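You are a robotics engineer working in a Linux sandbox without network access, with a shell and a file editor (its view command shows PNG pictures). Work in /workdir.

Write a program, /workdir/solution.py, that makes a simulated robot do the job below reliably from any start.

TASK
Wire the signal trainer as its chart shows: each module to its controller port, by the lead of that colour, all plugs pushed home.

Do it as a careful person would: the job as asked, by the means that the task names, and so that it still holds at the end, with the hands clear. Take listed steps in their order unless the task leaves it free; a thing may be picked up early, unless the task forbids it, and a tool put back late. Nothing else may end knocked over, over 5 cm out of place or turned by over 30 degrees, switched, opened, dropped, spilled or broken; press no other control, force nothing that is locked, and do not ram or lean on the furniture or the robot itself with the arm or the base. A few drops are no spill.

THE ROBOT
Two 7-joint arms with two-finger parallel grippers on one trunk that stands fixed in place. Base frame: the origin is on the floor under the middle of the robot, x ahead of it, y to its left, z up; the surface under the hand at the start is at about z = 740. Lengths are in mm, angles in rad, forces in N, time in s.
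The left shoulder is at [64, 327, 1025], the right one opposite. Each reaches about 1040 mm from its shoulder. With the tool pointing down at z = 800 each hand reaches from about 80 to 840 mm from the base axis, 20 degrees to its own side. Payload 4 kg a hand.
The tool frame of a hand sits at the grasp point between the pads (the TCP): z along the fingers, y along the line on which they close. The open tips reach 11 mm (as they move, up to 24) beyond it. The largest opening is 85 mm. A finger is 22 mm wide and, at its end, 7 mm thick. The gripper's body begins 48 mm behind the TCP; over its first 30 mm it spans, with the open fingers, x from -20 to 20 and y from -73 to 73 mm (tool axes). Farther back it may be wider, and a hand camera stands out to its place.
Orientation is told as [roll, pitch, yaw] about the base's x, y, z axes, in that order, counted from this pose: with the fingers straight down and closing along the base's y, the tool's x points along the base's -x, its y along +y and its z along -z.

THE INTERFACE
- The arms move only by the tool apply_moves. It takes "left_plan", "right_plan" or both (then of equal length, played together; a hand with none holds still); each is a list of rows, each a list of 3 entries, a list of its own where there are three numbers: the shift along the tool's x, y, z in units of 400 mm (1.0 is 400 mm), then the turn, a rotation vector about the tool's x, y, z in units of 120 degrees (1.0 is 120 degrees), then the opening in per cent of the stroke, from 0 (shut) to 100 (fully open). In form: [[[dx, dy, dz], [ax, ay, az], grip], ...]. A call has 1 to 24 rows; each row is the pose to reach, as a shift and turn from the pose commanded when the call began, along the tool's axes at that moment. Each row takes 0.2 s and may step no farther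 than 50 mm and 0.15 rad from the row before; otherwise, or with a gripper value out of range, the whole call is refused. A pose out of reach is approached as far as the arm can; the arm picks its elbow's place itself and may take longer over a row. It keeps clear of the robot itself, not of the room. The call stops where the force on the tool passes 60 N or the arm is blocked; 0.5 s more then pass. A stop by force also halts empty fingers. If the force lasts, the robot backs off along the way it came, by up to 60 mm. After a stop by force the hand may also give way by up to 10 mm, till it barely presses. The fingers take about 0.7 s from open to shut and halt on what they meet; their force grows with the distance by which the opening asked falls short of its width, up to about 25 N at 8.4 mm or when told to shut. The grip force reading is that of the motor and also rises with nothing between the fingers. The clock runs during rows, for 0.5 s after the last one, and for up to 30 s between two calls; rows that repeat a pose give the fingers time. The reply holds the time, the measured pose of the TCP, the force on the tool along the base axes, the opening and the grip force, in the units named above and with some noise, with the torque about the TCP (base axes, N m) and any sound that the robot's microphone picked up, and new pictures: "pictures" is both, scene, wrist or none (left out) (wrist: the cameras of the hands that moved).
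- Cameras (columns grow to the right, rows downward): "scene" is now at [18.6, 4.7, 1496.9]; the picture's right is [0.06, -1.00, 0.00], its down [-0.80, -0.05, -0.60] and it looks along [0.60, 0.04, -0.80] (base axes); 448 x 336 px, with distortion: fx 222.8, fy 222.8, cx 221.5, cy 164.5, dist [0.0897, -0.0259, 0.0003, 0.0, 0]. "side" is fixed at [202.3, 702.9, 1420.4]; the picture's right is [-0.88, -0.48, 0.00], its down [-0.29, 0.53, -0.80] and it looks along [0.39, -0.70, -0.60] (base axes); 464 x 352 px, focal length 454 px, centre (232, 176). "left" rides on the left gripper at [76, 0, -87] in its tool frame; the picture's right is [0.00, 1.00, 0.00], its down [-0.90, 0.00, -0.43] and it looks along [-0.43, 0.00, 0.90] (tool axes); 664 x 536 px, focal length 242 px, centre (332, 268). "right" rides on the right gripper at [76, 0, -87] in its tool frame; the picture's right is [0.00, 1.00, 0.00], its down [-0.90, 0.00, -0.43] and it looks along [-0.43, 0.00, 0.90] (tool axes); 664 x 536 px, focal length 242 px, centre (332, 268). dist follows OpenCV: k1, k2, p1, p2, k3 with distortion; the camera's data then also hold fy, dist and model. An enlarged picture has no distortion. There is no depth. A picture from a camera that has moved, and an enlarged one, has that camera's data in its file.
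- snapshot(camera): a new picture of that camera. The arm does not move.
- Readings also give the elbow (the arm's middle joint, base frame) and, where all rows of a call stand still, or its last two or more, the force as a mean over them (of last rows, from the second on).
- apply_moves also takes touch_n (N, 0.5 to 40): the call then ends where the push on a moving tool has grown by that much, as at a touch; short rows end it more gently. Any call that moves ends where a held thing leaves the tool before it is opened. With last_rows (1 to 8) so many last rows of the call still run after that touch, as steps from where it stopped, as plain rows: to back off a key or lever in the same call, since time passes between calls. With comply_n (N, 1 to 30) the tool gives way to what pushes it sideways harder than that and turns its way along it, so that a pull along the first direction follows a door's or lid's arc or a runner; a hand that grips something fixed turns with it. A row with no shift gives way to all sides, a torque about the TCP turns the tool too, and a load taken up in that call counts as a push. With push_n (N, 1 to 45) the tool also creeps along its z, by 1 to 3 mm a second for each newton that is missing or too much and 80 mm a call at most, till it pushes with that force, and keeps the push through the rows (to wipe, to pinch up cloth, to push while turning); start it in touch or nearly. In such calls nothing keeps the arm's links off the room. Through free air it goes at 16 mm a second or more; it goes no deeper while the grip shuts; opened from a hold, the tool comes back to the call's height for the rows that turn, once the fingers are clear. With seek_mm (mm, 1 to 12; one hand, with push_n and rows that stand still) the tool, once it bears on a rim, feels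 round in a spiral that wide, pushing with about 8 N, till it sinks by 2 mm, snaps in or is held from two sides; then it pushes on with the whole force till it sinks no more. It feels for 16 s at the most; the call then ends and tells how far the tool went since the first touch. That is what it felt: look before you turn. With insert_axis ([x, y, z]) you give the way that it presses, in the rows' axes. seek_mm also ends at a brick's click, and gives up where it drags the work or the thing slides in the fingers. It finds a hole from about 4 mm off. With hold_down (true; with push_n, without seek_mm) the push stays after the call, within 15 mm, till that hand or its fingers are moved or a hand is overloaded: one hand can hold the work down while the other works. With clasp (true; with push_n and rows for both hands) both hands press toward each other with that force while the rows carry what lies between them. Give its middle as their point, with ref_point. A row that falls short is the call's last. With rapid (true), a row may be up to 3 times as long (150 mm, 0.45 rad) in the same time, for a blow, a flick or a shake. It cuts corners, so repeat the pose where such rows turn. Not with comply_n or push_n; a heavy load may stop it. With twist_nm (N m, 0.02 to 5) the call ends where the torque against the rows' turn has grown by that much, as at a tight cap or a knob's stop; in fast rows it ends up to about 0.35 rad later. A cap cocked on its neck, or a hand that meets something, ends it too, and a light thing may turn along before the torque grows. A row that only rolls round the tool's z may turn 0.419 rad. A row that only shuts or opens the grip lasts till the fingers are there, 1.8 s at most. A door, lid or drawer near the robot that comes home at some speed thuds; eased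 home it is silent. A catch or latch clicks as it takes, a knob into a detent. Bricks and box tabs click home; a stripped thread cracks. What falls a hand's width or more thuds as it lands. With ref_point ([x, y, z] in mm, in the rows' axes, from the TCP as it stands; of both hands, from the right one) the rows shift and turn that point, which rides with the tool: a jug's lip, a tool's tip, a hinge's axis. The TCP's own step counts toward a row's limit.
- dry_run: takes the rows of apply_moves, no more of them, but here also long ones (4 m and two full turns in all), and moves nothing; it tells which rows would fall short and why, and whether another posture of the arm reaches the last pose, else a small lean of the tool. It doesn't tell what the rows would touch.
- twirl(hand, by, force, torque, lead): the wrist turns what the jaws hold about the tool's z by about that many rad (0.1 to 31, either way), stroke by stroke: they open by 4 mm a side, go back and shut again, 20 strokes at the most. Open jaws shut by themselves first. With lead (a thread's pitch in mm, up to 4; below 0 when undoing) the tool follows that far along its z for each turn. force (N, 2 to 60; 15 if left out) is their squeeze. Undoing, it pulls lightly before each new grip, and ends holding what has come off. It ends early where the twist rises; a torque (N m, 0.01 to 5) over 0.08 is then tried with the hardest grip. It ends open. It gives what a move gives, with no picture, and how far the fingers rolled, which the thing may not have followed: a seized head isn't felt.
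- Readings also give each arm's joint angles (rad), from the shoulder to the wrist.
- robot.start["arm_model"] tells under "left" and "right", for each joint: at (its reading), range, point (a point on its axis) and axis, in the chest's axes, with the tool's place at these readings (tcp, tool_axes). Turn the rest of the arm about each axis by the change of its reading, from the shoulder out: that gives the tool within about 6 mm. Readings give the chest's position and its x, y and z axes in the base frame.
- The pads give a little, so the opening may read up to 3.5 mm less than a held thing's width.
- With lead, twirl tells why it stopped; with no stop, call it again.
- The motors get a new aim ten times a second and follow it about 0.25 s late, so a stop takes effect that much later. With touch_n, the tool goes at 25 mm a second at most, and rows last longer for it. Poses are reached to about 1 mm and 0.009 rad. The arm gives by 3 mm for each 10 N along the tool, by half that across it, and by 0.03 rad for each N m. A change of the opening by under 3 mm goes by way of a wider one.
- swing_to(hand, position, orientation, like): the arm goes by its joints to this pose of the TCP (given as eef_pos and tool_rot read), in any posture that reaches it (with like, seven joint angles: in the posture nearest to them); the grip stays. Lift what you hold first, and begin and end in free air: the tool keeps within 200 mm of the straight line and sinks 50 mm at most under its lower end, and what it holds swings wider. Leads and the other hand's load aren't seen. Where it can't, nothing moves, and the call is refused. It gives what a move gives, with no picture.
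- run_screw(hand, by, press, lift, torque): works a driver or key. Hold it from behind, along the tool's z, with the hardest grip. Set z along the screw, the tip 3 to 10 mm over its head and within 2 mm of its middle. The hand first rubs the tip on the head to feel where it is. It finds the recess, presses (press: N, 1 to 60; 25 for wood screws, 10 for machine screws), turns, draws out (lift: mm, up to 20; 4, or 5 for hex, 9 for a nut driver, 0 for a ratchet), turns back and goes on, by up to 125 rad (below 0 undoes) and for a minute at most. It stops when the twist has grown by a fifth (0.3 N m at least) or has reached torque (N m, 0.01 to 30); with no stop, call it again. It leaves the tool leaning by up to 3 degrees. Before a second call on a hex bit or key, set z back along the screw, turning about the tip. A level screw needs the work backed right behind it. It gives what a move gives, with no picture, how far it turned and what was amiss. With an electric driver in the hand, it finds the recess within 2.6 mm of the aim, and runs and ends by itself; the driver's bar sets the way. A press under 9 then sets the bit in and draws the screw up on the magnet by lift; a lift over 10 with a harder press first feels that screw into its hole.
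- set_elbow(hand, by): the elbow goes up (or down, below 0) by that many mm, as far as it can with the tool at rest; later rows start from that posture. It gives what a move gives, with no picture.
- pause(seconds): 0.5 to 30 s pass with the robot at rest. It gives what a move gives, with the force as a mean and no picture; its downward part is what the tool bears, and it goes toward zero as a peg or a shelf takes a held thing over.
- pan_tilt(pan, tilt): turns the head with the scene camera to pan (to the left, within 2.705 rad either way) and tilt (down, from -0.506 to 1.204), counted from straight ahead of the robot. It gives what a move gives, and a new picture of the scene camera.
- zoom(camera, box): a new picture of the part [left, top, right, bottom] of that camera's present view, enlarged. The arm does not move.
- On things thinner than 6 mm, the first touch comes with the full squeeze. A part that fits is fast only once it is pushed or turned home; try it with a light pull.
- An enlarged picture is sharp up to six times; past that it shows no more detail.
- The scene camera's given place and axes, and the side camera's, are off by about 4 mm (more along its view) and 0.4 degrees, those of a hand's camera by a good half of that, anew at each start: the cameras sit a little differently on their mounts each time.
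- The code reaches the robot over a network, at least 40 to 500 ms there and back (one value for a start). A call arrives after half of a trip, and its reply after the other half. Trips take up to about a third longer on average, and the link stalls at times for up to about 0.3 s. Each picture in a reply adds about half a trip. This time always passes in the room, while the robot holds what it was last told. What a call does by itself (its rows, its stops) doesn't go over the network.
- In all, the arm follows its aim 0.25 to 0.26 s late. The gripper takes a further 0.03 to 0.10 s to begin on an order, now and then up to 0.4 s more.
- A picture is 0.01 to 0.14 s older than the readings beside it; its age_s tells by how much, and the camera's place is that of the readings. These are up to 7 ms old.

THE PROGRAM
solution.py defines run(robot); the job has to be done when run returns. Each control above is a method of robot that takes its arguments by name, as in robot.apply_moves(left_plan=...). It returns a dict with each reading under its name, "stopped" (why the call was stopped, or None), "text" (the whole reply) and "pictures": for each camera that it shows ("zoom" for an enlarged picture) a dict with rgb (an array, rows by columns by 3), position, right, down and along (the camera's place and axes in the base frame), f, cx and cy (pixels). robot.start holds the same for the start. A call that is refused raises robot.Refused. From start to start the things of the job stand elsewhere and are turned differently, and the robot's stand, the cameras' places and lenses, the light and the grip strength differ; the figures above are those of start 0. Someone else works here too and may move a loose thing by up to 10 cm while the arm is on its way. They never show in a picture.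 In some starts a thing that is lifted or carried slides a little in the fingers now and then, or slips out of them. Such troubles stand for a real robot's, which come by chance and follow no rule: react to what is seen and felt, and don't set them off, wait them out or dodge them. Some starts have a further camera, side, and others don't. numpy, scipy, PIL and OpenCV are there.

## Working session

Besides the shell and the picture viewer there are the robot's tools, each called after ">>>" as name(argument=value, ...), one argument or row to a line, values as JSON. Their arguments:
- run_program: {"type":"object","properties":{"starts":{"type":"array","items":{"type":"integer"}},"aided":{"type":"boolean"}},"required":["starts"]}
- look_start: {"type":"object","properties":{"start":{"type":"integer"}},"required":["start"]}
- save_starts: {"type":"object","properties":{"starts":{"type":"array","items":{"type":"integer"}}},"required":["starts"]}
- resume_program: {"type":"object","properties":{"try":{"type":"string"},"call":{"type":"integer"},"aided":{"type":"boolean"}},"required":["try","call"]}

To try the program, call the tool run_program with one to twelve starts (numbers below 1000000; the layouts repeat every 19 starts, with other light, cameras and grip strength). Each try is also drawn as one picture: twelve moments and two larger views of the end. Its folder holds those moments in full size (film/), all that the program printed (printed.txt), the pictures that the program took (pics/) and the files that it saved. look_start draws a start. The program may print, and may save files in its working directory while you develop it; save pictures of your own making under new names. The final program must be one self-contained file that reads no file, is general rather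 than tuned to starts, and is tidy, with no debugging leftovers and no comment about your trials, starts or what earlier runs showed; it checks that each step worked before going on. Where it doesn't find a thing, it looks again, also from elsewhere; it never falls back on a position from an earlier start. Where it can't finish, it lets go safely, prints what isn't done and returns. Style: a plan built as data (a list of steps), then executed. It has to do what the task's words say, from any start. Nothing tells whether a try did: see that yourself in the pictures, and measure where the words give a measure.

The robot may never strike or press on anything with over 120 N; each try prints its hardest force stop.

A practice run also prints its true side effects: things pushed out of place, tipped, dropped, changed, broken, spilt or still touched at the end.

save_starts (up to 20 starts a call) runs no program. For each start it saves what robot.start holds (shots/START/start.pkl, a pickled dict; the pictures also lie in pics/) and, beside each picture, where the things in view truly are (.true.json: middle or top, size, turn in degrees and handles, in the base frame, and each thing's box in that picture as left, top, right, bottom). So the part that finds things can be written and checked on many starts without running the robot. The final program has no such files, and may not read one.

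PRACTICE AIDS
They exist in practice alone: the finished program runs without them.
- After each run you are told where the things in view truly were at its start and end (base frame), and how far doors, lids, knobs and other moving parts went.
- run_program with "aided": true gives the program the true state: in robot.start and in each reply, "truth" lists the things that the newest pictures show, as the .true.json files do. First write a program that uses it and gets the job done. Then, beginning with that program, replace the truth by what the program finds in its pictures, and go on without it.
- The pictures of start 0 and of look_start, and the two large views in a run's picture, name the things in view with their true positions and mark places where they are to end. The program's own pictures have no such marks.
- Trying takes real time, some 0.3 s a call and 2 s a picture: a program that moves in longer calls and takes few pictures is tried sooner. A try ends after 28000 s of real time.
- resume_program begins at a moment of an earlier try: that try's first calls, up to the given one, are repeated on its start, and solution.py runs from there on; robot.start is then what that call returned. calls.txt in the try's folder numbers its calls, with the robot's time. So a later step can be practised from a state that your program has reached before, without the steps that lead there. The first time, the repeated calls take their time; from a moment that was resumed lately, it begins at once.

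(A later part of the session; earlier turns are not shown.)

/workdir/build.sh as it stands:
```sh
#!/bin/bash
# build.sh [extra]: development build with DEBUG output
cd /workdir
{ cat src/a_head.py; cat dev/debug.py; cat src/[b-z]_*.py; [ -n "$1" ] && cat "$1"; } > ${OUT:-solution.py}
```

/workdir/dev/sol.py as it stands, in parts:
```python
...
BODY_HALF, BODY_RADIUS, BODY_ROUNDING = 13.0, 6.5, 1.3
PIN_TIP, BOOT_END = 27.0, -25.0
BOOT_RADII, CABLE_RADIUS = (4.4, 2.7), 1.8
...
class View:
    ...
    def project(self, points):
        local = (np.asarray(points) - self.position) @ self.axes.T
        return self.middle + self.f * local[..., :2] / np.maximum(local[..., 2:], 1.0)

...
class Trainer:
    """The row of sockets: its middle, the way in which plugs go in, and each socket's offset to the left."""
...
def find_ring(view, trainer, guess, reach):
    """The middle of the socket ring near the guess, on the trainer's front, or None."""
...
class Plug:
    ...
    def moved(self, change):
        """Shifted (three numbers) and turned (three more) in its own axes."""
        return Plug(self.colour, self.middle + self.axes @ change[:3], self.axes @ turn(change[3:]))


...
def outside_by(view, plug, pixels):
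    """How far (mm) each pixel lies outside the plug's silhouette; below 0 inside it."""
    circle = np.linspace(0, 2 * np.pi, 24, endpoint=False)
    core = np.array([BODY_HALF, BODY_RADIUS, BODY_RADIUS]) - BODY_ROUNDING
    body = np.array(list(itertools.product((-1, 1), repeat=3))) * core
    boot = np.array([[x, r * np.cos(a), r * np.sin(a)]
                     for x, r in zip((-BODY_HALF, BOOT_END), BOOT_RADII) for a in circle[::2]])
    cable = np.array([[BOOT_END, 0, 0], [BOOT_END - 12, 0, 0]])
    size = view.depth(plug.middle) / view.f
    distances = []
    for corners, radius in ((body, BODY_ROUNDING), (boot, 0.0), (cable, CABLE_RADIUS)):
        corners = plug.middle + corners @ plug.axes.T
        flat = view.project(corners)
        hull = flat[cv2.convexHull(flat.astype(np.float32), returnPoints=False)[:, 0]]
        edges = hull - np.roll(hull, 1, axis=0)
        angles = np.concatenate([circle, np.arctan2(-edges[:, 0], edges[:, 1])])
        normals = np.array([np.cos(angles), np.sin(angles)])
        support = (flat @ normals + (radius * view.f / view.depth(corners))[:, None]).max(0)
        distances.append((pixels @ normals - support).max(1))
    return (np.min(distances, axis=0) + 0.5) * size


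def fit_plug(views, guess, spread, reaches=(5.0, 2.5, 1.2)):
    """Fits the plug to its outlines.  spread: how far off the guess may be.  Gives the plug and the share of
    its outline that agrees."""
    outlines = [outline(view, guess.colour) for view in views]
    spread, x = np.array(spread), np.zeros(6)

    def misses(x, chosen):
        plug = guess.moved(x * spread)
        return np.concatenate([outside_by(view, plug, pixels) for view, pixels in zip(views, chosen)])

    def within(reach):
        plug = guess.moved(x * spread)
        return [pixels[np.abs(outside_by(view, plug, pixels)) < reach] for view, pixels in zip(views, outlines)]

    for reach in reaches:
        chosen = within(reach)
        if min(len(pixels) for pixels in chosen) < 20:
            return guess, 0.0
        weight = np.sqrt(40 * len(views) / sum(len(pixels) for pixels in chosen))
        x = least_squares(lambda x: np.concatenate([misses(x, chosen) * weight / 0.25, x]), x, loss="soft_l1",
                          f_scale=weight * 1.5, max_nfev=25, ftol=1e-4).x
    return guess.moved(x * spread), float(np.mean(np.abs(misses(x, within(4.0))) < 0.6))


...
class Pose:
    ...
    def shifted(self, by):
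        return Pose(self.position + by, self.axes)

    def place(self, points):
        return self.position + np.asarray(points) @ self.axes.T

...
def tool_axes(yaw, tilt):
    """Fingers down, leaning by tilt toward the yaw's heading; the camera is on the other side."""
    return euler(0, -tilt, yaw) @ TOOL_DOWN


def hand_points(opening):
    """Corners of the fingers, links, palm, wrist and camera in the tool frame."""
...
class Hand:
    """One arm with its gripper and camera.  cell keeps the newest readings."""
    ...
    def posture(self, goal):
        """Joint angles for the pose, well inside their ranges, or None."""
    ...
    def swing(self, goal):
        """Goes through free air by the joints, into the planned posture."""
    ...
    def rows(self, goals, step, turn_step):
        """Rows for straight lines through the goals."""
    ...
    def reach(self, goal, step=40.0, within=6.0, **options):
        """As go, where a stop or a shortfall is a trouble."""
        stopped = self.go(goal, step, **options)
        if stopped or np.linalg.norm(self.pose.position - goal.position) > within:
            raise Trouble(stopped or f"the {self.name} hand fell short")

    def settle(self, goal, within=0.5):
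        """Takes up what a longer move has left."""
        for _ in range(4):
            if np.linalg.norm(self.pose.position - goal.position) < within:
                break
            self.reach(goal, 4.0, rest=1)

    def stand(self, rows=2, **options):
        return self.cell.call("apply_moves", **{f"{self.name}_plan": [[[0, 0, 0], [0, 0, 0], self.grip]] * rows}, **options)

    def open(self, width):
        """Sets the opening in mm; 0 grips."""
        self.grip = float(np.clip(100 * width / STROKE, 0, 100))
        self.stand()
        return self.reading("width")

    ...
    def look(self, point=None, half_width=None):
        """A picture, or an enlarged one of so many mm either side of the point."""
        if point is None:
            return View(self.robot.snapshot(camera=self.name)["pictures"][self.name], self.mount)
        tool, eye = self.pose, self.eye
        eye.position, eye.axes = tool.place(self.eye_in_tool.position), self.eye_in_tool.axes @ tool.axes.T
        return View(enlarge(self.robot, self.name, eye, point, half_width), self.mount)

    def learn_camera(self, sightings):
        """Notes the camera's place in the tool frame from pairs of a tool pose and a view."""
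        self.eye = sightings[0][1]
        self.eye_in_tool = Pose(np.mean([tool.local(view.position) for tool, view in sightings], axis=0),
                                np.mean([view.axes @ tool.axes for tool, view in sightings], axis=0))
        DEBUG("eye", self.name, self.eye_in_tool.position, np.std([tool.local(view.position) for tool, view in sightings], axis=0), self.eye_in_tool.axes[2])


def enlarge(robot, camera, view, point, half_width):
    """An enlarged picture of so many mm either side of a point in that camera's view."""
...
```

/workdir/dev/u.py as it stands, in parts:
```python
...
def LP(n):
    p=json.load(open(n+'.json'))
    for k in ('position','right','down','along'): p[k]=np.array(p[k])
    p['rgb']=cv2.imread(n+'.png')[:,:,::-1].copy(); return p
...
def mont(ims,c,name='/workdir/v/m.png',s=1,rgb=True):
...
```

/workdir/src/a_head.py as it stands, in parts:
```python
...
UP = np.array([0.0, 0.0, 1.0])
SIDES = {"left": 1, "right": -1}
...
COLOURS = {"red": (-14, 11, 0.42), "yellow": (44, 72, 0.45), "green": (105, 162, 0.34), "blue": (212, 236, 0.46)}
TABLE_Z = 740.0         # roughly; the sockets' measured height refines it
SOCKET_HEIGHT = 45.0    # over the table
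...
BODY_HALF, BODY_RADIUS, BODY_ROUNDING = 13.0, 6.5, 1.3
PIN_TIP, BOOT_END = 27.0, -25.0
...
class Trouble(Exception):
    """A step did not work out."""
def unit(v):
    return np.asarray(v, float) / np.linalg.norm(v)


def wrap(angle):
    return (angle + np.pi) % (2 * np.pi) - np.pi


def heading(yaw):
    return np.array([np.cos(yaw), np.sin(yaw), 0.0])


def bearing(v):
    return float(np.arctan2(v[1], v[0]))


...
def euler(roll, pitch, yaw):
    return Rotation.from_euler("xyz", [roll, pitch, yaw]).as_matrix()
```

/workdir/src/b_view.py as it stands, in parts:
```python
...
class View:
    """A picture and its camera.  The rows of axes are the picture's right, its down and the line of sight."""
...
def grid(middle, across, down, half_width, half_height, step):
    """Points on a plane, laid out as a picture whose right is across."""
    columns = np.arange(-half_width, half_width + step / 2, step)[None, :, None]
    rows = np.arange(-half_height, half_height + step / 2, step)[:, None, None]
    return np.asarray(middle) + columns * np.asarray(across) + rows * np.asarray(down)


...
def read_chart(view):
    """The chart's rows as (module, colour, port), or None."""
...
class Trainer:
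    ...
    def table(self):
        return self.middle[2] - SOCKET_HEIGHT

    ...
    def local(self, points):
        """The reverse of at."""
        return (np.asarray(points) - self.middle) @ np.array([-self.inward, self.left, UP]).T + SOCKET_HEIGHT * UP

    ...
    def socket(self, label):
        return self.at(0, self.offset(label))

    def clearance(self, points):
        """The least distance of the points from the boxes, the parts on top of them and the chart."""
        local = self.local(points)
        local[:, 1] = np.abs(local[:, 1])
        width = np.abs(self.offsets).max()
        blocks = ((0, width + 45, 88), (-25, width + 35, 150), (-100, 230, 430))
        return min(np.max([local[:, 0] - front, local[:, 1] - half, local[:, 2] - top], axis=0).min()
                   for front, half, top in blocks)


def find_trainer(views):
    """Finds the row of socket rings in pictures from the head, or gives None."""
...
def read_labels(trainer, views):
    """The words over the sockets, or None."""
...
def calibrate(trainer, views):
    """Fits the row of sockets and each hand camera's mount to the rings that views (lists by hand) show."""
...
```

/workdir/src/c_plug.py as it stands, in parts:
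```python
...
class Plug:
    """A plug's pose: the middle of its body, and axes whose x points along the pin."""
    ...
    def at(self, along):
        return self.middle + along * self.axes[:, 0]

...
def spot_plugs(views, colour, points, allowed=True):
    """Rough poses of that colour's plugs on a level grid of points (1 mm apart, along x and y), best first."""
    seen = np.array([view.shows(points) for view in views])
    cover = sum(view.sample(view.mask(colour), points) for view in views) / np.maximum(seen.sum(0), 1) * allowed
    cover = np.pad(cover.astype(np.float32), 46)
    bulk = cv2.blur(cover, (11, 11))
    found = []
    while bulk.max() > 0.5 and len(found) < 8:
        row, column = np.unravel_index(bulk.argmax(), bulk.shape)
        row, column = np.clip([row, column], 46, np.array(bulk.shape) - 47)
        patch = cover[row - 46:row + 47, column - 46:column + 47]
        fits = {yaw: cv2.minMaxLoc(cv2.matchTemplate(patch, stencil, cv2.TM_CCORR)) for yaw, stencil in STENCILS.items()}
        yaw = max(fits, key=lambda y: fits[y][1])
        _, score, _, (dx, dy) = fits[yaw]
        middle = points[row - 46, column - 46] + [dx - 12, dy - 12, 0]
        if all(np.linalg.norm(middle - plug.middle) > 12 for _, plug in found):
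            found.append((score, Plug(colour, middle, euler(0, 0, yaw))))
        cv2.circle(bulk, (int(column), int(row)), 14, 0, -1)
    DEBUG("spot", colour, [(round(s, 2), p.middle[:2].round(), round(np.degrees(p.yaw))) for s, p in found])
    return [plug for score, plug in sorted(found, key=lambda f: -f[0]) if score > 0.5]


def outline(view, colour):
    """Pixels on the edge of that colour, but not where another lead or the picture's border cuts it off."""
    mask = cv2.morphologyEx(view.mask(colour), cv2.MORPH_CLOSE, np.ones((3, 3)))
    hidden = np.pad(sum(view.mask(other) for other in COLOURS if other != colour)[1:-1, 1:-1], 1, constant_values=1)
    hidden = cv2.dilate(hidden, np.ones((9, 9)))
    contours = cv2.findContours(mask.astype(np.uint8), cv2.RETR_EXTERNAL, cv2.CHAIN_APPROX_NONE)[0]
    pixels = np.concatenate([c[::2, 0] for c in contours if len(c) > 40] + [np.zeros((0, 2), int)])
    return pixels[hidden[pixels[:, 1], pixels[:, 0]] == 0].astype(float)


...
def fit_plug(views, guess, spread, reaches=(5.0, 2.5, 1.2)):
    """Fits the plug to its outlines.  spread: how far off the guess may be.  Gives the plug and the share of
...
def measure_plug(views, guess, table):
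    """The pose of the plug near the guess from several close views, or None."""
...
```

```bash
cd /workdir/src; python3 - <<'EOF'
s=open('c_plug.py').read()
old=s[s.index("        if all(np.linalg.norm(middle - plug.middle) > 12"):s.index("def outline(")]
new='''        found.append((score, Plug(colour, middle, euler(0, 0, yaw))))
        cv2.circle(bulk, (int(column), int(row)), 14, 0, -1)
    plugs = []
    for score, plug in sorted(found, key=lambda f: -f[0]):
        if score > 0.5 and all(np.linalg.norm(plug.at(-5) - other.at(-5)) > 12
                               and not (np.linalg.norm(plug.middle - other.at(-8)) < 14) for other in plugs):
            plugs.append(plug)
            DEBUG2("spot", colour, round(score, 2), plug.middle[:2].round(), round(np.degrees(plug.yaw)))
    return plugs


'''
s=s.replace(old,new); open('c_plug.py','w').write(s)
s=open('b_view.py').read()
s=s.replace("(-25, width + 35, 150), (-100, 230, 430)","(-24, width + 35, 158), (-115, 240, 430)"); open('b_view.py','w').write(s)
EOF
cat > e_cell.py <<'EOF'
# ---------------------------------------------------------------- the work

@dataclass
class Step:
    """Put a plug of that colour into the socket with that label; its other plug belongs in mate."""
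    colour: str
    socket: str
    mate: str


class Cell:
    """The robot at the trainer, and what it knows."""

    def __init__(self, robot):
        self.robot = robot
        self.readings = robot.start
        self.sounds = []
        self.hands = [Hand(self, name) for name in SIDES]
        self.trainer = self.head = None
        self.head_mount = np.zeros(6)
        self.seated = {}

    def call(self, control, **arguments):
        """Runs a control that moves, and keeps its readings and sounds."""
        try:
            self.readings = getattr(self.robot, control)(**arguments)
        except self.robot.Refused as refusal:
            raise Trouble(f"refused: {refusal}") from None
        self.sounds += [line for line in self.readings["text"].splitlines() if line.startswith("heard")]
        DEBUG3(self, control, arguments)
        return self.readings

    def heard(self, sound):
        return any(sound in line for line in self.sounds)

    def park(self, but=None):
        for hand in self.hands:
            if hand is not but:
                hand.park()

    # ------------------------------------------------------------ looking

    def head_view(self, point, half_width):
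        return View(enlarge(self.robot, "scene", self.head, point, half_width), self.head_mount)

    def find_trainer_and_chart(self):
        """Looks with the head, in several directions if need be.  Gives the chart's rows."""
        self.park()
        for pan, tilt, far, width in ((0, 0.75, 570, 330), (0.25, 0.85, 480, 280), (-0.25, 0.65, 700, 280)):
            self.head = View(self.call("pan_tilt", pan=pan, tilt=tilt)["pictures"]["scene"])
            tiles = [self.head_view([far, left, TABLE_Z + SOCKET_HEIGHT], width) for left in (-300, 50, 400)]
            trainer = find_trainer(tiles)
            if trainer is None:
                continue
            trainer.labels = read_labels(trainer, [self.head_view(trainer.at(0, left), 230) for left in (-140, 140)])
            chart = read_chart(self.head_view(trainer.at(-170, 0, 270), width))
            if trainer.labels and chart:
                self.trainer = trainer
                return chart
        raise Trouble("the trainer and its chart were not made out")

    def measure_trainer(self):
        """Looks at the sockets with both hands from several sides, to place them and the cameras exactly."""
        views, tools = {name: [] for name in SIDES}, {}
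        for distance in (230, 280):
            for hand in self.hands:
                self.park(but=hand)
                for left, yaw, tilt in ((120, 0.0, 0.6), (60, 0.7, 0.45), (0, 0.0, 0.3), (60, -0.45, 0.55), (-60, 0.0, 0.7)):
                    axes = tool_axes(self.trainer.yaw + hand.side * yaw, tilt)
                    offset = axes @ (np.array([76, 0, -87]) + distance * unit([-0.25, 0, 0.97]))
                    goal = Pose(self.trainer.at(0, hand.side * left) - offset, axes)
                    if self.trainer.clearance(goal.place(hand_points(STROKE))) > 25 and hand.posture(goal) is not None:
                        hand.swing(goal)
                        self.call("pause", seconds=0.5)
                        views[hand.name].append(hand.look())
                        tools[views[hand.name][-1]] = hand.pose
            fit = calibrate(self.trainer, views)
            if fit:
                rough, (self.trainer, mounts) = self.trainer, fit
                self.head_mount[:3] = self.head.axes @ (self.trainer.middle - rough.middle)
                for hand in self.hands:
                    hand.mount = mounts[hand.name]
                    hand.learn_camera([(tools[view], view) for view in views[hand.name]])
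                return
        raise Trouble("the hand cameras did not find the sockets")

    def survey(self):
        """Looks at the table before the trainer.  Gives the loose plugs by colour."""
        self.park()
        trainer = self.trainer
        self.overview = [self.head_view(trainer.at(150, left, 0), 290) for left in (-220, 220)]
        points = grid(trainer.at(170, 0, BODY_RADIUS), [1, 0, 0], [0, 1, 0], 230, 520, 1.0)
        allowed = trainer.local(points)[..., 0] > 0
        loose = {}
        for colour in COLOURS:
            loose[colour] = spot_plugs(self.overview, colour, points, allowed)[:2 - list(self.seated.values()).count(colour)]
        DEBUG("survey", {c: [(*trainer.local(p.middle)[:2].round().tolist(), round(np.degrees(p.yaw))) for p in v] for c, v in loose.items() if v})
        return loose

    def look_closely(self, hand, point, axes):
        """Three enlarged pictures of the point from above, from different sides."""
        self.park(but=hand)
        ahead, aside = heading(bearing(axes[:, 1]) - np.pi / 2), axes[:, 1]
        for height in range(125, 260, 15):
            goals = [Pose(point + height * UP + forward * ahead + left * aside, axes)
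                     for forward, left in ((-15, 42), (-15, -42), (30, 0))]
            if all(self.trainer.clearance(goal.place(hand_points(STROKE))) > 15 for goal in goals):
                break
        hand.grip = 100.0
        hand.swing(goals[0].shifted(50 * UP))
        views = []
        for goal in goals:
            hand.go(goal, rest=1)
            views.append(hand.look(point, 75))
        return views

    # ------------------------------------------------------------ handling

    def grasp_pose(self, plug, tilt):
        """Where the tool takes the plug: a little behind its middle, the fingertips just over the table."""
        axes = tool_axes(plug.yaw, tilt + np.clip(plug.pitch, -0.35, 0.35))
        pose = Pose(plug.at(-4.0) - 15.0 * axes[:, 2], axes)
        lowest = pose.place([[x, 0, FINGER_REACH] for x in (-FINGER_HALF, FINGER_HALF)])[:, 2].min()
        return pose.shifted(-axes[:, 2] * max(0.0, self.trainer.table + 1.0 - lowest) / -axes[2, 2])

    def socket_pose(self, held, label):
        """Where the tool is when the pin of a plug held like that (tool frame) is at the socket's mouth."""
        pin = held.axes[:, 0]
        axes = tool_axes(self.trainer.yaw, np.clip(np.arctan2(-pin[2], -pin[0]), -0.05, 0.6))
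        return Pose(self.trainer.socket(label) - axes @ held.at(PIN_TIP), axes)

    def choose_hand(self, plug, label):
        """A hand and a tilt with which the plug can be both taken and plugged in, or None."""
        near_first = sorted(self.hands, key=lambda h: -h.side * (plug.middle[1] + self.trainer.socket(label)[1] + 200 * wrap(plug.yaw)))
        for tilt, hand in itertools.product((0.2, 0.1, 0.35, 0.02), near_first):
            grasp = self.grasp_pose(plug, tilt)
            mouth = self.socket_pose(in_tool(plug, grasp), label)
            goals = (grasp, mouth.shifted(15 * self.trainer.inward), mouth.shifted(50 * (UP - self.trainer.inward)))
            if (self.trainer.clearance(grasp.place(hand_points(24))) > 3
                    and all(hand.posture(goal) is not None for goal in goals)):
                return hand, tilt
        return None

    def take(self, hand, plug, grasp, opening=24.0):
        """Grips the plug and lifts it.  Gives its pose in the tool frame."""
        back = -grasp.axes[:, 2]
        hand.grip = 100 * opening / STROKE
        hand.reach(grasp.shifted(50 * back), 30)
        hand.reach(grasp.shifted(18 * back), 15, rest=1)
        hand.settle(grasp.shifted(18 * back))
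        stopped = hand.go(grasp, 2.0, touch_n=4)
        if stopped:
            DEBUG("touched", stopped, hand.pose.position - grasp.position)
            if (hand.pose.position - grasp.position) @ back > 4.5:
                raise Trouble("something lies under the fingers")
            hand.go(hand.pose.shifted(1.0 * back), 2.0)
        held = in_tool(plug, hand.pose)
        width = hand.open(0)
        DEBUG("gripped", width, held.middle, hand.pose.position - grasp.position, hand.force)
        if not 11 < width < 14.5:
            raise Trouble(f"the fingers closed to {width} mm")
        pin = held.axes[:, 0] * [1, 0, 1]
        return Plug(plug.colour, held.middle * [1, 0, 1], np.array([unit(pin), [0, 1, 0], np.cross(unit(pin), [0, 1, 0])]).T)

    def check_held(self, hand, held):
        """Looks at the plug in the fingers and gives its pose in the tool frame anew."""
        tool = hand.pose
        guess = Plug(held.colour, tool.place(held.middle), tool.axes @ held.axes)
        view = hand.look(guess.middle, 32)
        plug, share = fit_plug([view], guess, [0.7, 0.3, 0.7, 0.02, 0.03, 0.01])
        seen = in_tool(plug, tool)
        DEBUG("held", held.middle, seen.middle, "tip shift", seen.at(PIN_TIP) - held.at(PIN_TIP), round(share, 2))
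        TRUTH(self, plug, guess)
        return held

    def push_home(self, hand, mouth):
        inward = self.trainer.inward

        def depth():
            return (hand.pose.position - mouth.position) @ inward

        hand.settle(mouth.shifted(-4 * inward), 0.4)
        DEBUG("aim", hand.pose.position - mouth.position)
        self.sounds.clear()
        stopped = hand.go(mouth.shifted(6 * inward), 0.8, touch_n=8)
        DEBUG("entered", bool(stopped), hand.pose.position - mouth.position, hand.force)
        if depth() < 2.5:
            hand.stand(3, push_n=15, seek_mm=6, insert_axis=(hand.pose.axes.T @ inward).tolist())
            DEBUG("sought", hand.pose.position - mouth.position, hand.force, self.sounds)
        if depth() < 3:
            raise Trouble("the pin did not find the socket")
        for _ in range(8):
            push = -hand.force @ inward
            if push > 15:
                break
            hand.go(hand.pose.shifted(inward * np.clip(14.5 - depth() + (17 - push) / 7, 0.5, 6)), 1.0, rest=2)
            DEBUG("pushed", hand.pose.position - mouth.position, hand.force, self.sounds)
        if not self.heard("snap"):
            raise Trouble("the plug did not snap in")
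        home = depth()
        for wanted in (4.0, 0.0):
            for _ in range(4):
                excess = hand.force - wanted * inward
                if abs(excess @ inward) < 1.3:
                    break
                hand.go(hand.pose.shifted(excess / 8), 1.0, rest=2)
                DEBUG("eased", hand.pose.position - mouth.position, hand.force, self.sounds)
        if self.heard("pop") or depth() < home - 3:
            raise Trouble("the plug does not hold")

    def let_go(self, hand):
        hand.open(26)
        tool = hand.pose
        hand.go(tool.shifted(-30 * tool.axes[:, 2]), 10)
        hand.go(tool.shifted(-30 * tool.axes[:, 2] + 110 * UP - 30 * self.trainer.inward), 30)

    def plug_in(self, step):
        trainer = self.trainer
        loose = self.survey()[step.colour]
        if not loose:
            raise Trouble(f"no loose {step.colour} plug is to be seen")
        way = np.sign(trainer.offset(step.socket) - trainer.offset(step.mate))
        guess = max(loose, key=lambda plug: way * trainer.local(plug.middle)[1])
        choice = self.choose_hand(guess, step.socket)
        if choice is None:
            raise Trouble("no hand can do it")
        hand, tilt = choice
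        DEBUG("chosen", hand.name, tilt)
        views = self.look_closely(hand, guess.middle, tool_axes(guess.yaw, tilt))
        plug = measure_plug(views, guess, trainer.table)
        if plug is None:
            raise Trouble("the plug was not made out")
        TRUTH(self, plug)
        try:
            held = self.take(hand, plug, self.grasp_pose(plug, tilt))
            mouth = self.socket_pose(held, step.socket)
            hand.reach(hand.pose.shifted(60 * UP), 10)
            hand.reach(mouth.shifted(45 * UP - 50 * trainer.inward), 15)
            hand.reach(mouth.shifted(-12 * trainer.inward), 10, rest=1)
            held = self.check_held(hand, held)
            self.push_home(hand, self.socket_pose(held, step.socket))
            self.seated[step.socket] = step.colour
        finally:
            self.let_go(hand)


def in_tool(plug, tool):
    return Plug(plug.colour, tool.local(plug.middle), tool.axes.T @ plug.axes)


def build_plan(chart, trainer, loose):
    plan = []
    for colour in ORDER:
        module, _, port = next(row for row in chart if row[1] == colour)
        ends = sorted((module, port), key=trainer.offset)
        if np.mean([trainer.local(p.middle)[1] for p in loose[colour]]) < np.mean([trainer.offset(e) for e in ends]):
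            ends.reverse()
        plan += [Step(colour, *ends), Step(colour, *ends[::-1])]
    return plan


ORDER = ["red", "yellow", "green", "blue"]


def run(robot):
    cell = Cell(robot)
    chart = cell.find_trainer_and_chart()
    cell.measure_trainer()
    for step in build_plan(chart, cell.trainer, cell.survey()):
        for attempt in range(2):
            DEBUG("=====", step, cell.readings["time_s"])
            try:
                cell.plug_in(step)
                break
            except Trouble as trouble:
                print("trouble:", trouble)
    cell.survey()
    print(cell.seated)
EOF
cat > ../dev/debug.py <<'EOF'
np.set_printoptions(suppress=True, precision=2, linewidth=200)
_LOG = []
def _log(*a):
    with open("log.txt", "a") as f:
        print(*a, file=f)
def DEBUG(*a): _log("  #", *a)
def DEBUG2(*a): _log("    ##", *a)
def DEBUG3(cell, control, arguments):
    r = cell.readings
    extra = [l[:150] for l in r["text"].splitlines() if not l.startswith(("left_", "right_", "chest", "head pan", "time", "right j", "left j"))]
    if extra: _log("    ###", r["time_s"], control, extra)
def TRUTH(cell, plug, guess=None):
    if "truth" not in cell.robot.start: return
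    t = cell.robot.snapshot(camera="scene")["truth"]
    t = [x for x in (t["things"] if isinstance(t, dict) else t) if x["name"] == plug.colour + " plug"]
    if t:
        x = min(t, key=lambda x: np.linalg.norm(x["centre"] - plug.middle))
        _log("  # truth err", plug.at(1) - x["centre"], None if guess is None else guess.at(1) - x["centre"], "yaw", round(np.degrees(plug.yaw) - x.get("yaw", 0) - 90, 1), "tilt", x.get("tilt"), round(np.degrees(plug.pitch), 1))


EOF
cd ..; ./build.sh; python3 -c "import ast;ast.parse(open('solution.py').read())"
```

```text
(no output)
```

>>> run_program(
  starts=[0],
  aided=true,
)

```text
start 0: the program ran to its end; ended at 632 s after 340 calls; force stops 0; side effects: none; picture: runs/008_start0/film.png
truly, at the start (base frame, mm): blue lead middle [419.0, 191.0, 743.0]; blue plug middle [511.0, 250.0, 746.0], turned -81.0 degrees; blue plug middle [525.0, 161.0, 746.0], turned -81.0 degrees; green lead middle [470.0, 5.0, 746.0]; green plug middle [535.0, 78.0, 747.0], turned -76.0 degrees; green plug middle [592.0, -2.0, 746.0], turned -74.0 degrees; red lead middle [464.0, 7.0, 743.0]; red plug middle [569.0, 41.0, 746.0], turned -97.0 degrees; red plug middle [558.0, -48.0, 746.0], turned -96.0 degrees; yellow lead middle [454.0, -194.0, 743.0]; yellow plug middle [545.0, -134.0, 746.0], turned -81.0 degrees; yellow plug middle [560.0, -223.0, 746.0], turned -81.0 degrees
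truly, at the end (base frame, mm): blue lead middle [509.0, -75.0, 744.0]; blue plug middle [520.0, 86.0, 748.0], turned -17.0 degrees; blue plug middle [622.0, -187.0, 748.0], turned -115.0 degrees; green lead middle [539.0, 138.0, 748.0]; green plug middle [621.0, 263.0, 748.0], turned -61.0 degrees; green plug middle [623.0, 26.0, 747.0], turned -108.0 degrees; red lead middle [519.0, 25.0, 744.0]; red plug middle [631.0, 5.0, 748.0], turned -127.0 degrees; red plug middle [583.0, -45.0, 748.0], turned -106.0 degrees; yellow lead middle [544.0, -79.0, 748.0]; yellow plug middle [549.0, 92.0, 748.0], turned -20.0 degrees; yellow plug middle [626.0, -223.0, 751.0], turned -134.0 degrees; folded orange t-shirt middle [573.0, 678.0, 769.0], turned -89.0 degrees; folded orange t-shirt middle [580.0, 681.0, 749.0], turned -91.0 degrees; turret middle [650.0, -600.0, 775.0], turned -90.0 degrees
trouble: the plug did not snap in
trouble: the plug did not snap in
trouble: the plug did not snap in
trouble: something lies under the fingers
trouble: the plug did not snap in
trouble: no hand can do it
trouble: the left hand can't reach [563.  51. 922.]
trouble: the left hand can't reach [563.  51. 922.]
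trouble: the plug did not snap in
trouble: no hand can do it
trouble: no hand can do it
trouble: no hand can do it
trouble: the plug did not snap in
trouble: something lies under the fingers
trouble: something lies under the fingers
trouble: something lies under the fingers
{}
```

```bash
cd /workdir; grep -v '## spot' $(ls -d runs/* | tail -1)/log.txt | cut -c1-260 | head -70
```

```text
  # rings 17 0.92
  # read [0.86 0.89 0.91 0.91 0.93 0.93 0.89 0.91] 0.21
  # read [0.86 0.86 0.83 0.83] 0.66
  # read [0.91 0.89 0.89 0.89] 0.27
  # calibrated 58 0.24 (Trainer(middle=array([650.02,  71.29, 785.1 ]), yaw=np.float64(-0.0008156386308336796), offsets=array([-269.73, -179.97,  -84.06,  -32.1 ,   31.94,   83.97,  180.04,  270.18]), labels=['VALVE', 'LAMP', 'OUT B', 'OUT A', 'IN B', 'IN A', 
  # eye left [ 78.49   0.82 -89.37] [0.18 0.19 0.16] [-0.43 -0.    0.9 ]
  # eye right [ 74.84   3.58 -88.11] [0.45 0.15 0.34] [-0.43 -0.    0.9 ]
  # survey {'red': [(79.0, -29.0, -6), (91.0, -118.0, -6)], 'yellow': [(91.0, -294.0, 6), (104.0, -205.0, 6)], 'green': [(113.0, 8.0, 12), (56.0, -72.0, 12)], 'blue': [(137.0, 181.0, 12), (123.0, 92.0, 12)]}
  # ===== Step(colour='red', socket='LAMP', mate='OUT B') 78.7
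  # survey {'red': [(79.0, -29.0, -6), (90.0, -119.0, -6)], 'yellow': [(91.0, -294.0, 6), (104.0, -205.0, 6)], 'green': [(113.0, 8.0, 12), (56.0, -72.0, 12)], 'blue': [(137.0, 181.0, 12), (123.0, 92.0, 12)]}
  # chosen right 0.2
  # measured [555.98 -46.96 746.85] [89.8 -2.8 -6.4] [0.9, 0.9, 0.8]
  # truth err [-1.03  0.93  0.9 ] None yaw -0.4 tilt 90 2.8
  # gripped 12.5 [-3.25  0.36 22.95] [ 0.27 -0.47  1.23] [-0.05  0.16  0.12]
  # held [-3.25  0.   22.95] [-7.74  0.68 29.02] tip shift [-4.9   0.6   3.35] 0.82
  # truth err [ 3.06  1.12 -5.7 ] [-1.16  0.49  0.48] yaw -0.5 tilt 73 -8.2
  # aim [-3.8  -0.34  0.18]
    ### 121.9 apply_moves ["stopped in row 12 (right hand): the force on the tool changed by as much as was asked; the commanded pose now lies on the row's line, as far along as "]
  # entered True [-0.1  -0.54  0.18] [-0.7  0.1  0.2]
    ### 127.8 apply_moves ['the right tool went since the first touch: [6.8, -0.7, 4.2]', 'stopped in row 3 (right hand): it sank and bears again, or is held from two sides; the commanded pose is now the measured one']
  # sought [ 7.3  -1.34  4.38] [-9.11 -1.05  2.31] []
  # pushed [ 7.8  -1.14  4.78] [-11.54  -2.42   3.65] []
  # pushed [ 8.6  -0.74  5.18] [-21.33  -4.27   7.37] []
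  # ===== Step(colour='red', socket='LAMP', mate='OUT B') 137.3
  # survey {'red': [(22.0, -180.0, 0), (78.0, -26.0, 36)], 'yellow': [(91.0, -294.0, 6), (104.0, -205.0, 6)], 'green': [(53.0, -66.0, 60), (114.0, 0.0, 60)], 'blue': [(137.0, 181.0, 12), (123.0, 92.0, 12)]}
  # chosen right 0.2
  # measured [ 622.21 -107.47  747.93] [ 1.  -3.   4.1] [0.88, 0.88, 0.73]
  # truth err [-0.79  0.61 -0.02] None yaw 0.1 tilt 90 3.0
  # gripped 12.8 [-3.65 -0.11 20.24] [ 0.23  0.01 -0.38] [ 0.2   0.01 -0.04]
  # held [-3.65 -0.   20.24] [-7.99  0.53 28.64] tip shift [-4.82  0.57  4.98] 0.75
  # truth err [ 3.27  0.13 -7.33] [-0.68 -0.34  1.15] yaw 0.1 tilt 72 -7.1
  # aim [-3.7   0.36  0.03]
    ### 180.9 apply_moves ["stopped in row 13 (right hand): the force on the tool changed by as much as was asked; the commanded pose now lies on the row's line, as far along as "]
  # entered True [ 1.4  -0.74  1.43] [-0.9 -0.6 -0.1]
    ### 185.1 apply_moves ['the right tool went since the first touch: [6.2, 0.4, 3.9]', 'stopped in row 3 (right hand): it sank and bears again, or is held from two sides; the commanded pose is now the measured one']
  # sought [ 8.   -0.24  5.13] [-9.7  -0.56  2.69] []
  # pushed [ 8.5  -0.14  5.53] [-12.69  -1.87   5.01] []
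  # pushed [ 9.1  -0.04  5.83] [-22.27  -3.91   7.64] []
  # ===== Step(colour='red', socket='OUT B', mate='LAMP') 195.1
  # survey {'red': [(21.0, -179.0, 0), (79.0, -25.0, 36)], 'yellow': [(91.0, -294.0, 6), (105.0, -205.0, 6)], 'green': [(53.0, -66.0, 60), (114.0, 0.0, 60)], 'blue': [(137.0, 181.0, 12), (123.0, 92.0, 12)]}
  # chosen left 0.2
  # measured [566.28  44.85 748.64] [90.6 -3.4 40.2] [0.81, 0.81, 0.72]
  # truth err [-0.96  0.49  0.7 ] None yaw 0.2 tilt 90 3.4
  # gripped 13.3 [-2.74 -0.66 21.1 ] [0.05 0.63 1.19] [ 0.24 -0.11  0.2 ]
  # held [-2.74 -0.   21.1 ] [-8.48  0.74 30.8 ] tip shift [-6.28  0.8   5.37] 0.84
  # truth err [ 5.25  0.5  -7.54] [-0.06 -0.26  2.24] yaw 0.1 tilt 73 -5.1
  # aim [-4.14  0.45  0.27]
    ### 240.8 apply_moves ["stopped in row 13 (left hand): the force on the tool changed by as much as was asked; the commanded pose now lies on the row's line, as far along as t"]
  # entered True [ 0.16 -0.95 -0.83] [-2.1  0.5 -0.1]
    ### 255.4 apply_moves ['the left tool went since the first touch: [7.4, -1.0, 6.6]', 'stopped in row 3 (left hand): it sank and bears again, or is held from two sides; the commanded pose is now the measured one']
  # sought [ 8.26 -2.05  5.97] [-8.16 -0.05  1.13] []
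  # pushed [ 8.56 -2.25  6.27] [-12.22   3.26   3.31] []
  # pushed [ 9.06 -2.25  6.47] [-19.55   3.84   4.1 ] []
    ### 263.1 apply_moves ['left hand out of reach, approached as far as the arm can: row 1 (row 1: joint 4 at its end (1 is at the shoulder); short by 5.0 mm and 0.0 rad)']
    ### 267.4 apply_moves ['left hand out of reach, approached as far as the arm can: row 4 (row 4: joint 4 at its end (1 is at the shoulder); short by 19.0 mm and 0.017 rad)']
  # ===== Step(colour='red', socket='OUT B', mate='LAMP') 267.4
  # survey {'red': [(22.0, -180.0, -6), (29.0, -84.0, 0)], 'yellow': [(91.0, -294.0, 6), (104.0, -205.0, 6)], 'green': [(115.0, -1.0, 48), (51.0, -64.0, 36)], 'blue': [(137.0, 181.0, 12), (123.0, 92.0, 12)]}
  # chosen right 0.2
  # measured [614.64 -12.09 749.6 ] [ 0.7  7.6 -2. ] [0.83, 0.83, 0.7]
  # truth err [-1.37  0.88  1.47] None yaw -0.0 tilt 79 -7.6
    ### 298.4 apply_moves ["stopped in row 6 (right hand): the force on the tool changed by as much as was asked; the commanded pose now lies on the row's line, as far along as t"]
  # touched stopped in row 6 (right hand): the force on the tool changed by as much as was asked; the commanded pose now lies on the row's line, as far along as the tool got [-0.03 -0.09 11.72]
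  # ===== Step(colour='yellow', socket='SENSOR', mate='IN A') 302.8
  # survey {'red': [(22.0, -180.0, -6), (28.0, -84.0, 0)], 'yellow': [(91.0, -294.0, 6), (104.0, -205.0, 6)], 'green': [(115.0, -1.0, 48), (51.0, -64.0, 36)], 'blue': [(137.0, 181.0, 12), (123.0, 92.0, 12)]}
  # chosen left 0.2
  # measured [ 543.87 -133.    746.51] [-0.9 -3.1  9.5] [0.86, 0.86, 0.79]
  # truth err [-0.14  1.16  0.56] None yaw 0.5 tilt 90 3.1
  # gripped 13.2 [-3.49  0.23 21.34] [ 0.59 -0.05 -0.69] [0.28 0.09 0.27]
  # held [-3.49  0.   21.34] [-8.47  1.23 27.73] tip shift [-5.45  1.31  2.92] 0.96
  # truth err [ 4.11  1.61 -7.  ] [-0.61  0.35 -0.52] yaw 0.3 tilt 73 -6.5
```

```bash
cd /workdir; sed -i 's/np.arctan2(-pin\[2\], -pin\[0\])/np.arctan2(pin[2], -pin[0])/' src/e_cell.py; grep calibrated runs/008_start0/log.txt | cut -c250-; ls runs/008_start0/pics/*.png | sed 's/.*\///' | head -40 | tr '\n' ' '; cat >> dev/u.py <<'EOF'
def overlay(sol,view,plug,half=None):
    im=view.rgb.copy(); h,w=im.shape[:2]
    px=sol.outline(view,plug.colour).astype(int); im[px[:,1],px[:,0]]=[255,255,255]
    yy,xx=np.mgrid[:h,:w]; d=sol.outside_by(view,plug,np.stack([xx.ravel(),yy.ravel()],1).astype(float)).reshape(h,w)
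    for c in cv2.findContours((d<0).astype(np.uint8),cv2.RETR_LIST,cv2.CHAIN_APPROX_NONE)[0]: im[c[:,0,1],c[:,0,0]]=[0,255,255]
    cv2.circle(im,tuple(view.project(plug.at(sol.PIN_TIP)).round().astype(int).tolist()),2,(255,0,255),-1)
    if half:
        u,v=view.project(plug.middle).astype(int); im=im[max(0,v-half):v+half,max(0,u-half):u+half]
    return im
EOF
```

```text
', 'IN A', 'SENSOR', 'BUTTON']), {'left': array([ 1.25, -0.25, -4.25, -0.  ,  0.  ,  0.  ]), 'right': array([ 1.05,  0.6 , -0.22,  0.  ,  0.  ,  0.  ])})
000_left.png 000_right.png 000_scene.png 000_side.png 004_scene.png 005_zoom.png 006_zoom.png 007_zoom.png 008_zoom.png 009_zoom.png 010_zoom.png 015_left.png 019_left.png 022_left.png 026_left.png 032_right.png 036_right.png 039_right.png 043_right.png 046_zoom.png 047_zoom.png 048_zoom.png 049_zoom.png 053_zoom.png 055_zoom.png 057_zoom.png 058_scene.png 072_zoom.png 074_scene.png 090_zoom.png 091_zoom.png 095_zoom.png 097_zoom.png 099_zoom.png 100_scene.png 110_zoom.png 111_scene.png 126_zoom.png 127_zoom.png 131_zoom.png 
```

```bash
cd /workdir; OUT=dev/sol.py ./build.sh; cat > dev/t1.py <<'EOF'
from u import *
import sol
from scipy.optimize import least_squares
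D='runs/008_start0/pics/'
S=sol
# redo calibration
T=S.Trainer(np.array([648.,70,785]),0.,np.array([-270,-180,-84,-32,32,84,180,270.]))
V={'left':[S.View(LP(D+f'{n:03d}_left')) for n in (15,19,22,26)],'right':[S.View(LP(D+f'{n:03d}_right')) for n in (32,36,39,43)]}
T,M=S.calibrate(T,V); np.set_printoptions(precision=4); print(T.middle,M); pickle.dump(M,open('dev/M8.pkl','wb'))
vs=[S.View(LP(D+f'{n:03d}_zoom'),M['right']) for n in (53,55,57)]
p=S.measure_plug(vs,S.Plug('red',np.array([558,-48,746.]),S.euler(0,0,-.1)),740)
h=S.View(LP(D+'072_zoom'),M['right'])
ims=[cv2.resize(overlay(S,v,p,130),None,fx=2,fy=2,interpolation=cv2.INTER_NEAREST) for v in vs]
im=h.rgb.copy(); px=S.outline(h,'red').astype(int); im[px[:,1],px[:,0]]=255
mont(ims+[im[:520,70:590]],4,s=0.9)
EOF
cd /workdir; ./py dev/t1.py; rm -f log.txt
```

```text
[650.0442  71.3639 785.2246] {'left': array([ 1.2753, -0.122 , -4.2858, -0.0022,  0.0032,  0.0025]), 'right': array([ 1.129 ,  0.7056, -0.2311,  0.0024,  0.0016,  0.0003])}
```

View /workdir/v/m.png

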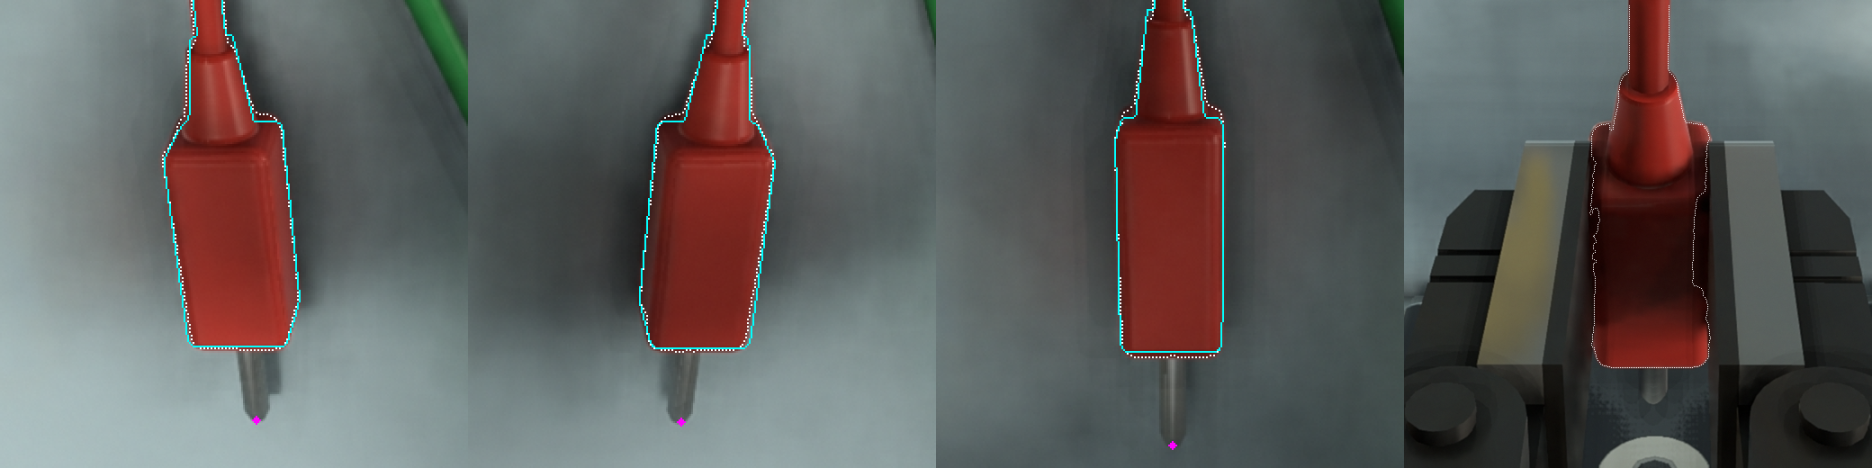

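```bash
cd /workdir; cat > dev/t2.py <<'EOF'
from u import *
import sol as S,re
from scipy.optimize import least_squares
D='runs/008_start0/pics/'
T=S.Trainer(np.array([650.,71,785]),0.,np.array([-270,-180,-84,-32,32,84,180,270.]))
M=pickle.load(open('dev/M8.pkl','rb'))
np.set_printoptions(precision=2)
for h,ns in (('left',(15,19,22,26)),('right',(32,36,39,43))):
    for n in ns:
        v=S.View(LP(D+f'{n:03d}_{h}'),M[h]); o=[]
        for off in T.offsets:
            r=S.find_ring(v,T,T.at(0,off),10)
            if r is not None: o.append(np.round((r-T.at(0,off))[1:],1).tolist())
        print(h,n,v.position.round(),o)
# dims
names=sorted(glob.glob(D+'*_zoom.json')); Z=[(int(os.path.basename(n)[:3]),json.load(open(n))) for n in names]
log=open('runs/008_start0/log.txt').read()
trip=[];i=0
while i<len(Z)-2:
    if all(880<Z[i+k][1]['position'][2]<1100 for k in range(3)) and Z[i+2][0]-Z[i][0]==4: trip.append([Z[i+k][0] for k in range(3)]); i+=3
    else: i+=1
ev=re.findall(r"Step\(colour='(\w+)'(?:(?!=====).)*?chosen (\w+)(?:(?!=====).)*?measured \[([^\]]*)\] \[([^\]]*)\]",log,re.S)
print(len(trip),len(ev))
data=[]
for t,(c,h,m,e) in zip(trip,ev):
    m=np.array(m.split(),float);e=np.radians(np.array(e.split(),float))
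    if m[2]>749: continue
    vs=[S.View(LP(D+f'{n:03d}_zoom'),M[h]) for n in t]; p=S.Plug(c,m,S.euler(*e))
    ol=[S.outline(v,c) for v in vs]; ol=[o[np.abs(S.outside_by(v,p,o))<2][::2] for v,o in zip(vs,ol)]
    data.append((vs,p,ol))
data=data[:8]
def f(x):
    S.BODY_HALF,S.BODY_RADIUS,S.BODY_ROUNDING,S.BOOT_END,a,b,S.CABLE_RADIUS=x[:7]; S.BOOT_RADII=(a,b)
    return np.concatenate([S.outside_by(v,p.moved(x[7+6*i:13+6*i]*[1,1,1,.05,.05,.05]),o) for i,(vs,p,ol) in enumerate(data) for v,o in zip(vs,ol)])
r=least_squares(f,np.r_[13,6.5,1.3,-25,4.4,2.7,1.8,np.zeros(6*len(data))],loss='soft_l1',f_scale=.2,diff_step=None,max_nfev=20)
print(r.x[:7],np.median(np.abs(r.fun)))
for i,(vs,p,ol) in enumerate(data):
    q=p.moved(r.x[7+6*i:13+6*i]*[1,1,1,.05,.05,.05]); print(q.colour,q.middle,np.degrees(q.pitch).round(1))
EOF
./py dev/t2.py; rm -f log.txt
```

```text
left 15 [476. 183. 938.] [[-0.2, -0.2], [0.1, -0.0], [0.1, -0.0], [0.2, 0.0], [0.3, 0.1], [0.4, 0.1], [0.5, 0.2]]
left 19 [529.  63. 983.] [[0.5, 0.2], [0.4, 0.4], [0.3, 0.5], [0.2, 0.6], [0.1, 0.7], [-0.1, 0.8], [-0.5, 0.9], [-0.8, 1.0]]
left 22 [502. 196. 945.] [[1.3, 0.5], [1.1, 0.5], [0.8, 0.6], [0.6, 0.7], [0.4, 0.7], [0.2, 0.8], [-0.2, 0.9]]
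left 26 [462.   2. 919.] [[-0.2, -0.3], [0.0, -0.2], [0.2, -0.1], [0.3, -0.0], [0.4, 0.0], [0.5, 0.1], [0.6, 0.2]]
right 32 [479. -54. 938.] [[0.3, 0.1], [0.2, 0.1], [0.2, 0.1], [0.2, 0.1], [0.2, 0.2], [0.2, 0.3]]
right 36 [532.  66. 982.] [[-0.7, -0.8], [-0.4, -0.6], [-0.1, -0.4], [0.1, -0.3], [0.3, -0.2], [0.5, -0.1], [0.6, -0.1], [0.8, 0.1]]
right 39 [503. -66. 946.] [[1.0, 0.4], [0.7, 0.5], [0.4, 0.6], [0.2, 0.5], [0.0, 0.6], [-0.2, 0.6], [-0.4, 0.6], [-0.7, 0.6]]
right 43 [465. 126. 920.] [[0.5, 0.4], [0.4, 0.4], [0.4, 0.4], [0.3, 0.3], [0.2, 0.4], [0.2, 0.6], [0.2, 0.6]]
8 10
[ 14.     6.35   2.06 -27.24   4.76   1.69   1.92] 0.1169965023786004
red [555.92 -46.91 746.68] 2.5
red [ 621.96 -107.43  747.9 ] 3.4
red [566.29  44.87 748.4 ] 2.7
yellow [ 543.81 -132.99  746.32] 2.7
green [532.63  72.53 747.78] 2.4
blue [520.17 160.83 746.14] 7.1
blue [521.11  84.24 748.34] 5.9
```

```bash
cd /workdir; python3 - <<'EOF'
s=open('src/c_plug.py').read()
s=s.replace('''    cable = np.array([[BOOT_END, 0, 0], [BOOT_END - 12, 0, 0]])
''','')
s=s.replace("((body, BODY_ROUNDING), (boot, 0.0), (cable, CABLE_RADIUS))","((body, BODY_ROUNDING), (boot, 0.0))")
s=s.replace('''        return [pixels[np.abs(outside_by(view, plug, pixels)) < reach] for view, pixels in zip(views, outlines)]
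''','''        return [pixels[(np.abs(outside_by(view, plug, pixels)) < reach) & ~on_cable(view, plug, pixels)]
                for view, pixels in zip(views, outlines)]
''')
s=s.replace('''def fit_plug(''','''def on_cable(view, plug, pixels):
    """Which pixels lie behind the plug's boot, where the cable bends as it likes."""
    end, middle = view.project([plug.at(BOOT_END), plug.middle])
    return (pixels - end) @ unit(middle - end) < 0


def fit_plug(''')
open('src/c_plug.py','w').write(s)
s=open('dev/t2.py').read()
s=s.replace("o[np.abs(S.outside_by(v,p,o))<2]","o[(np.abs(S.outside_by(v,p,o))<2)&~S.on_cable(v,p,o)]")
a=s.index("for h,ns in");b=s.index("# dims"); s=s[:a]+s[b:]
s+='''
ims=[]
for i in (0,3,4,5):
    vs,p,ol=data[i]; q=p.moved(r.x[7+6*i:13+6*i]*[1,1,1,.05,.05,.05])
    ims.append(cv2.resize(overlay(S,vs[0],q,110)[:,30:-30],None,fx=2.5,fy=2.5,interpolation=cv2.INTER_NEAREST))
mont(ims,4)
'''
open('dev/t2.py','w').write(s)
EOF
OUT=dev/sol.py ./build.sh; ./py dev/t2.py; rm -f log.txt
```

```text
8 10
[ 13.94   6.33   1.91 -24.75   4.66   2.55  -3.05] 0.10094912295984634
red [556.03 -46.91 746.61] -0.2
red [ 621.99 -107.42  747.85] 0.9
red [566.32  44.9  748.4 ] -0.2
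yellow [ 543.93 -132.98  746.24] 0.5
green [532.67  72.55 747.77] -0.1
blue [523.84 158.41 754.07] 10.9
blue [521.12  86.92 745.68] 4.5
```

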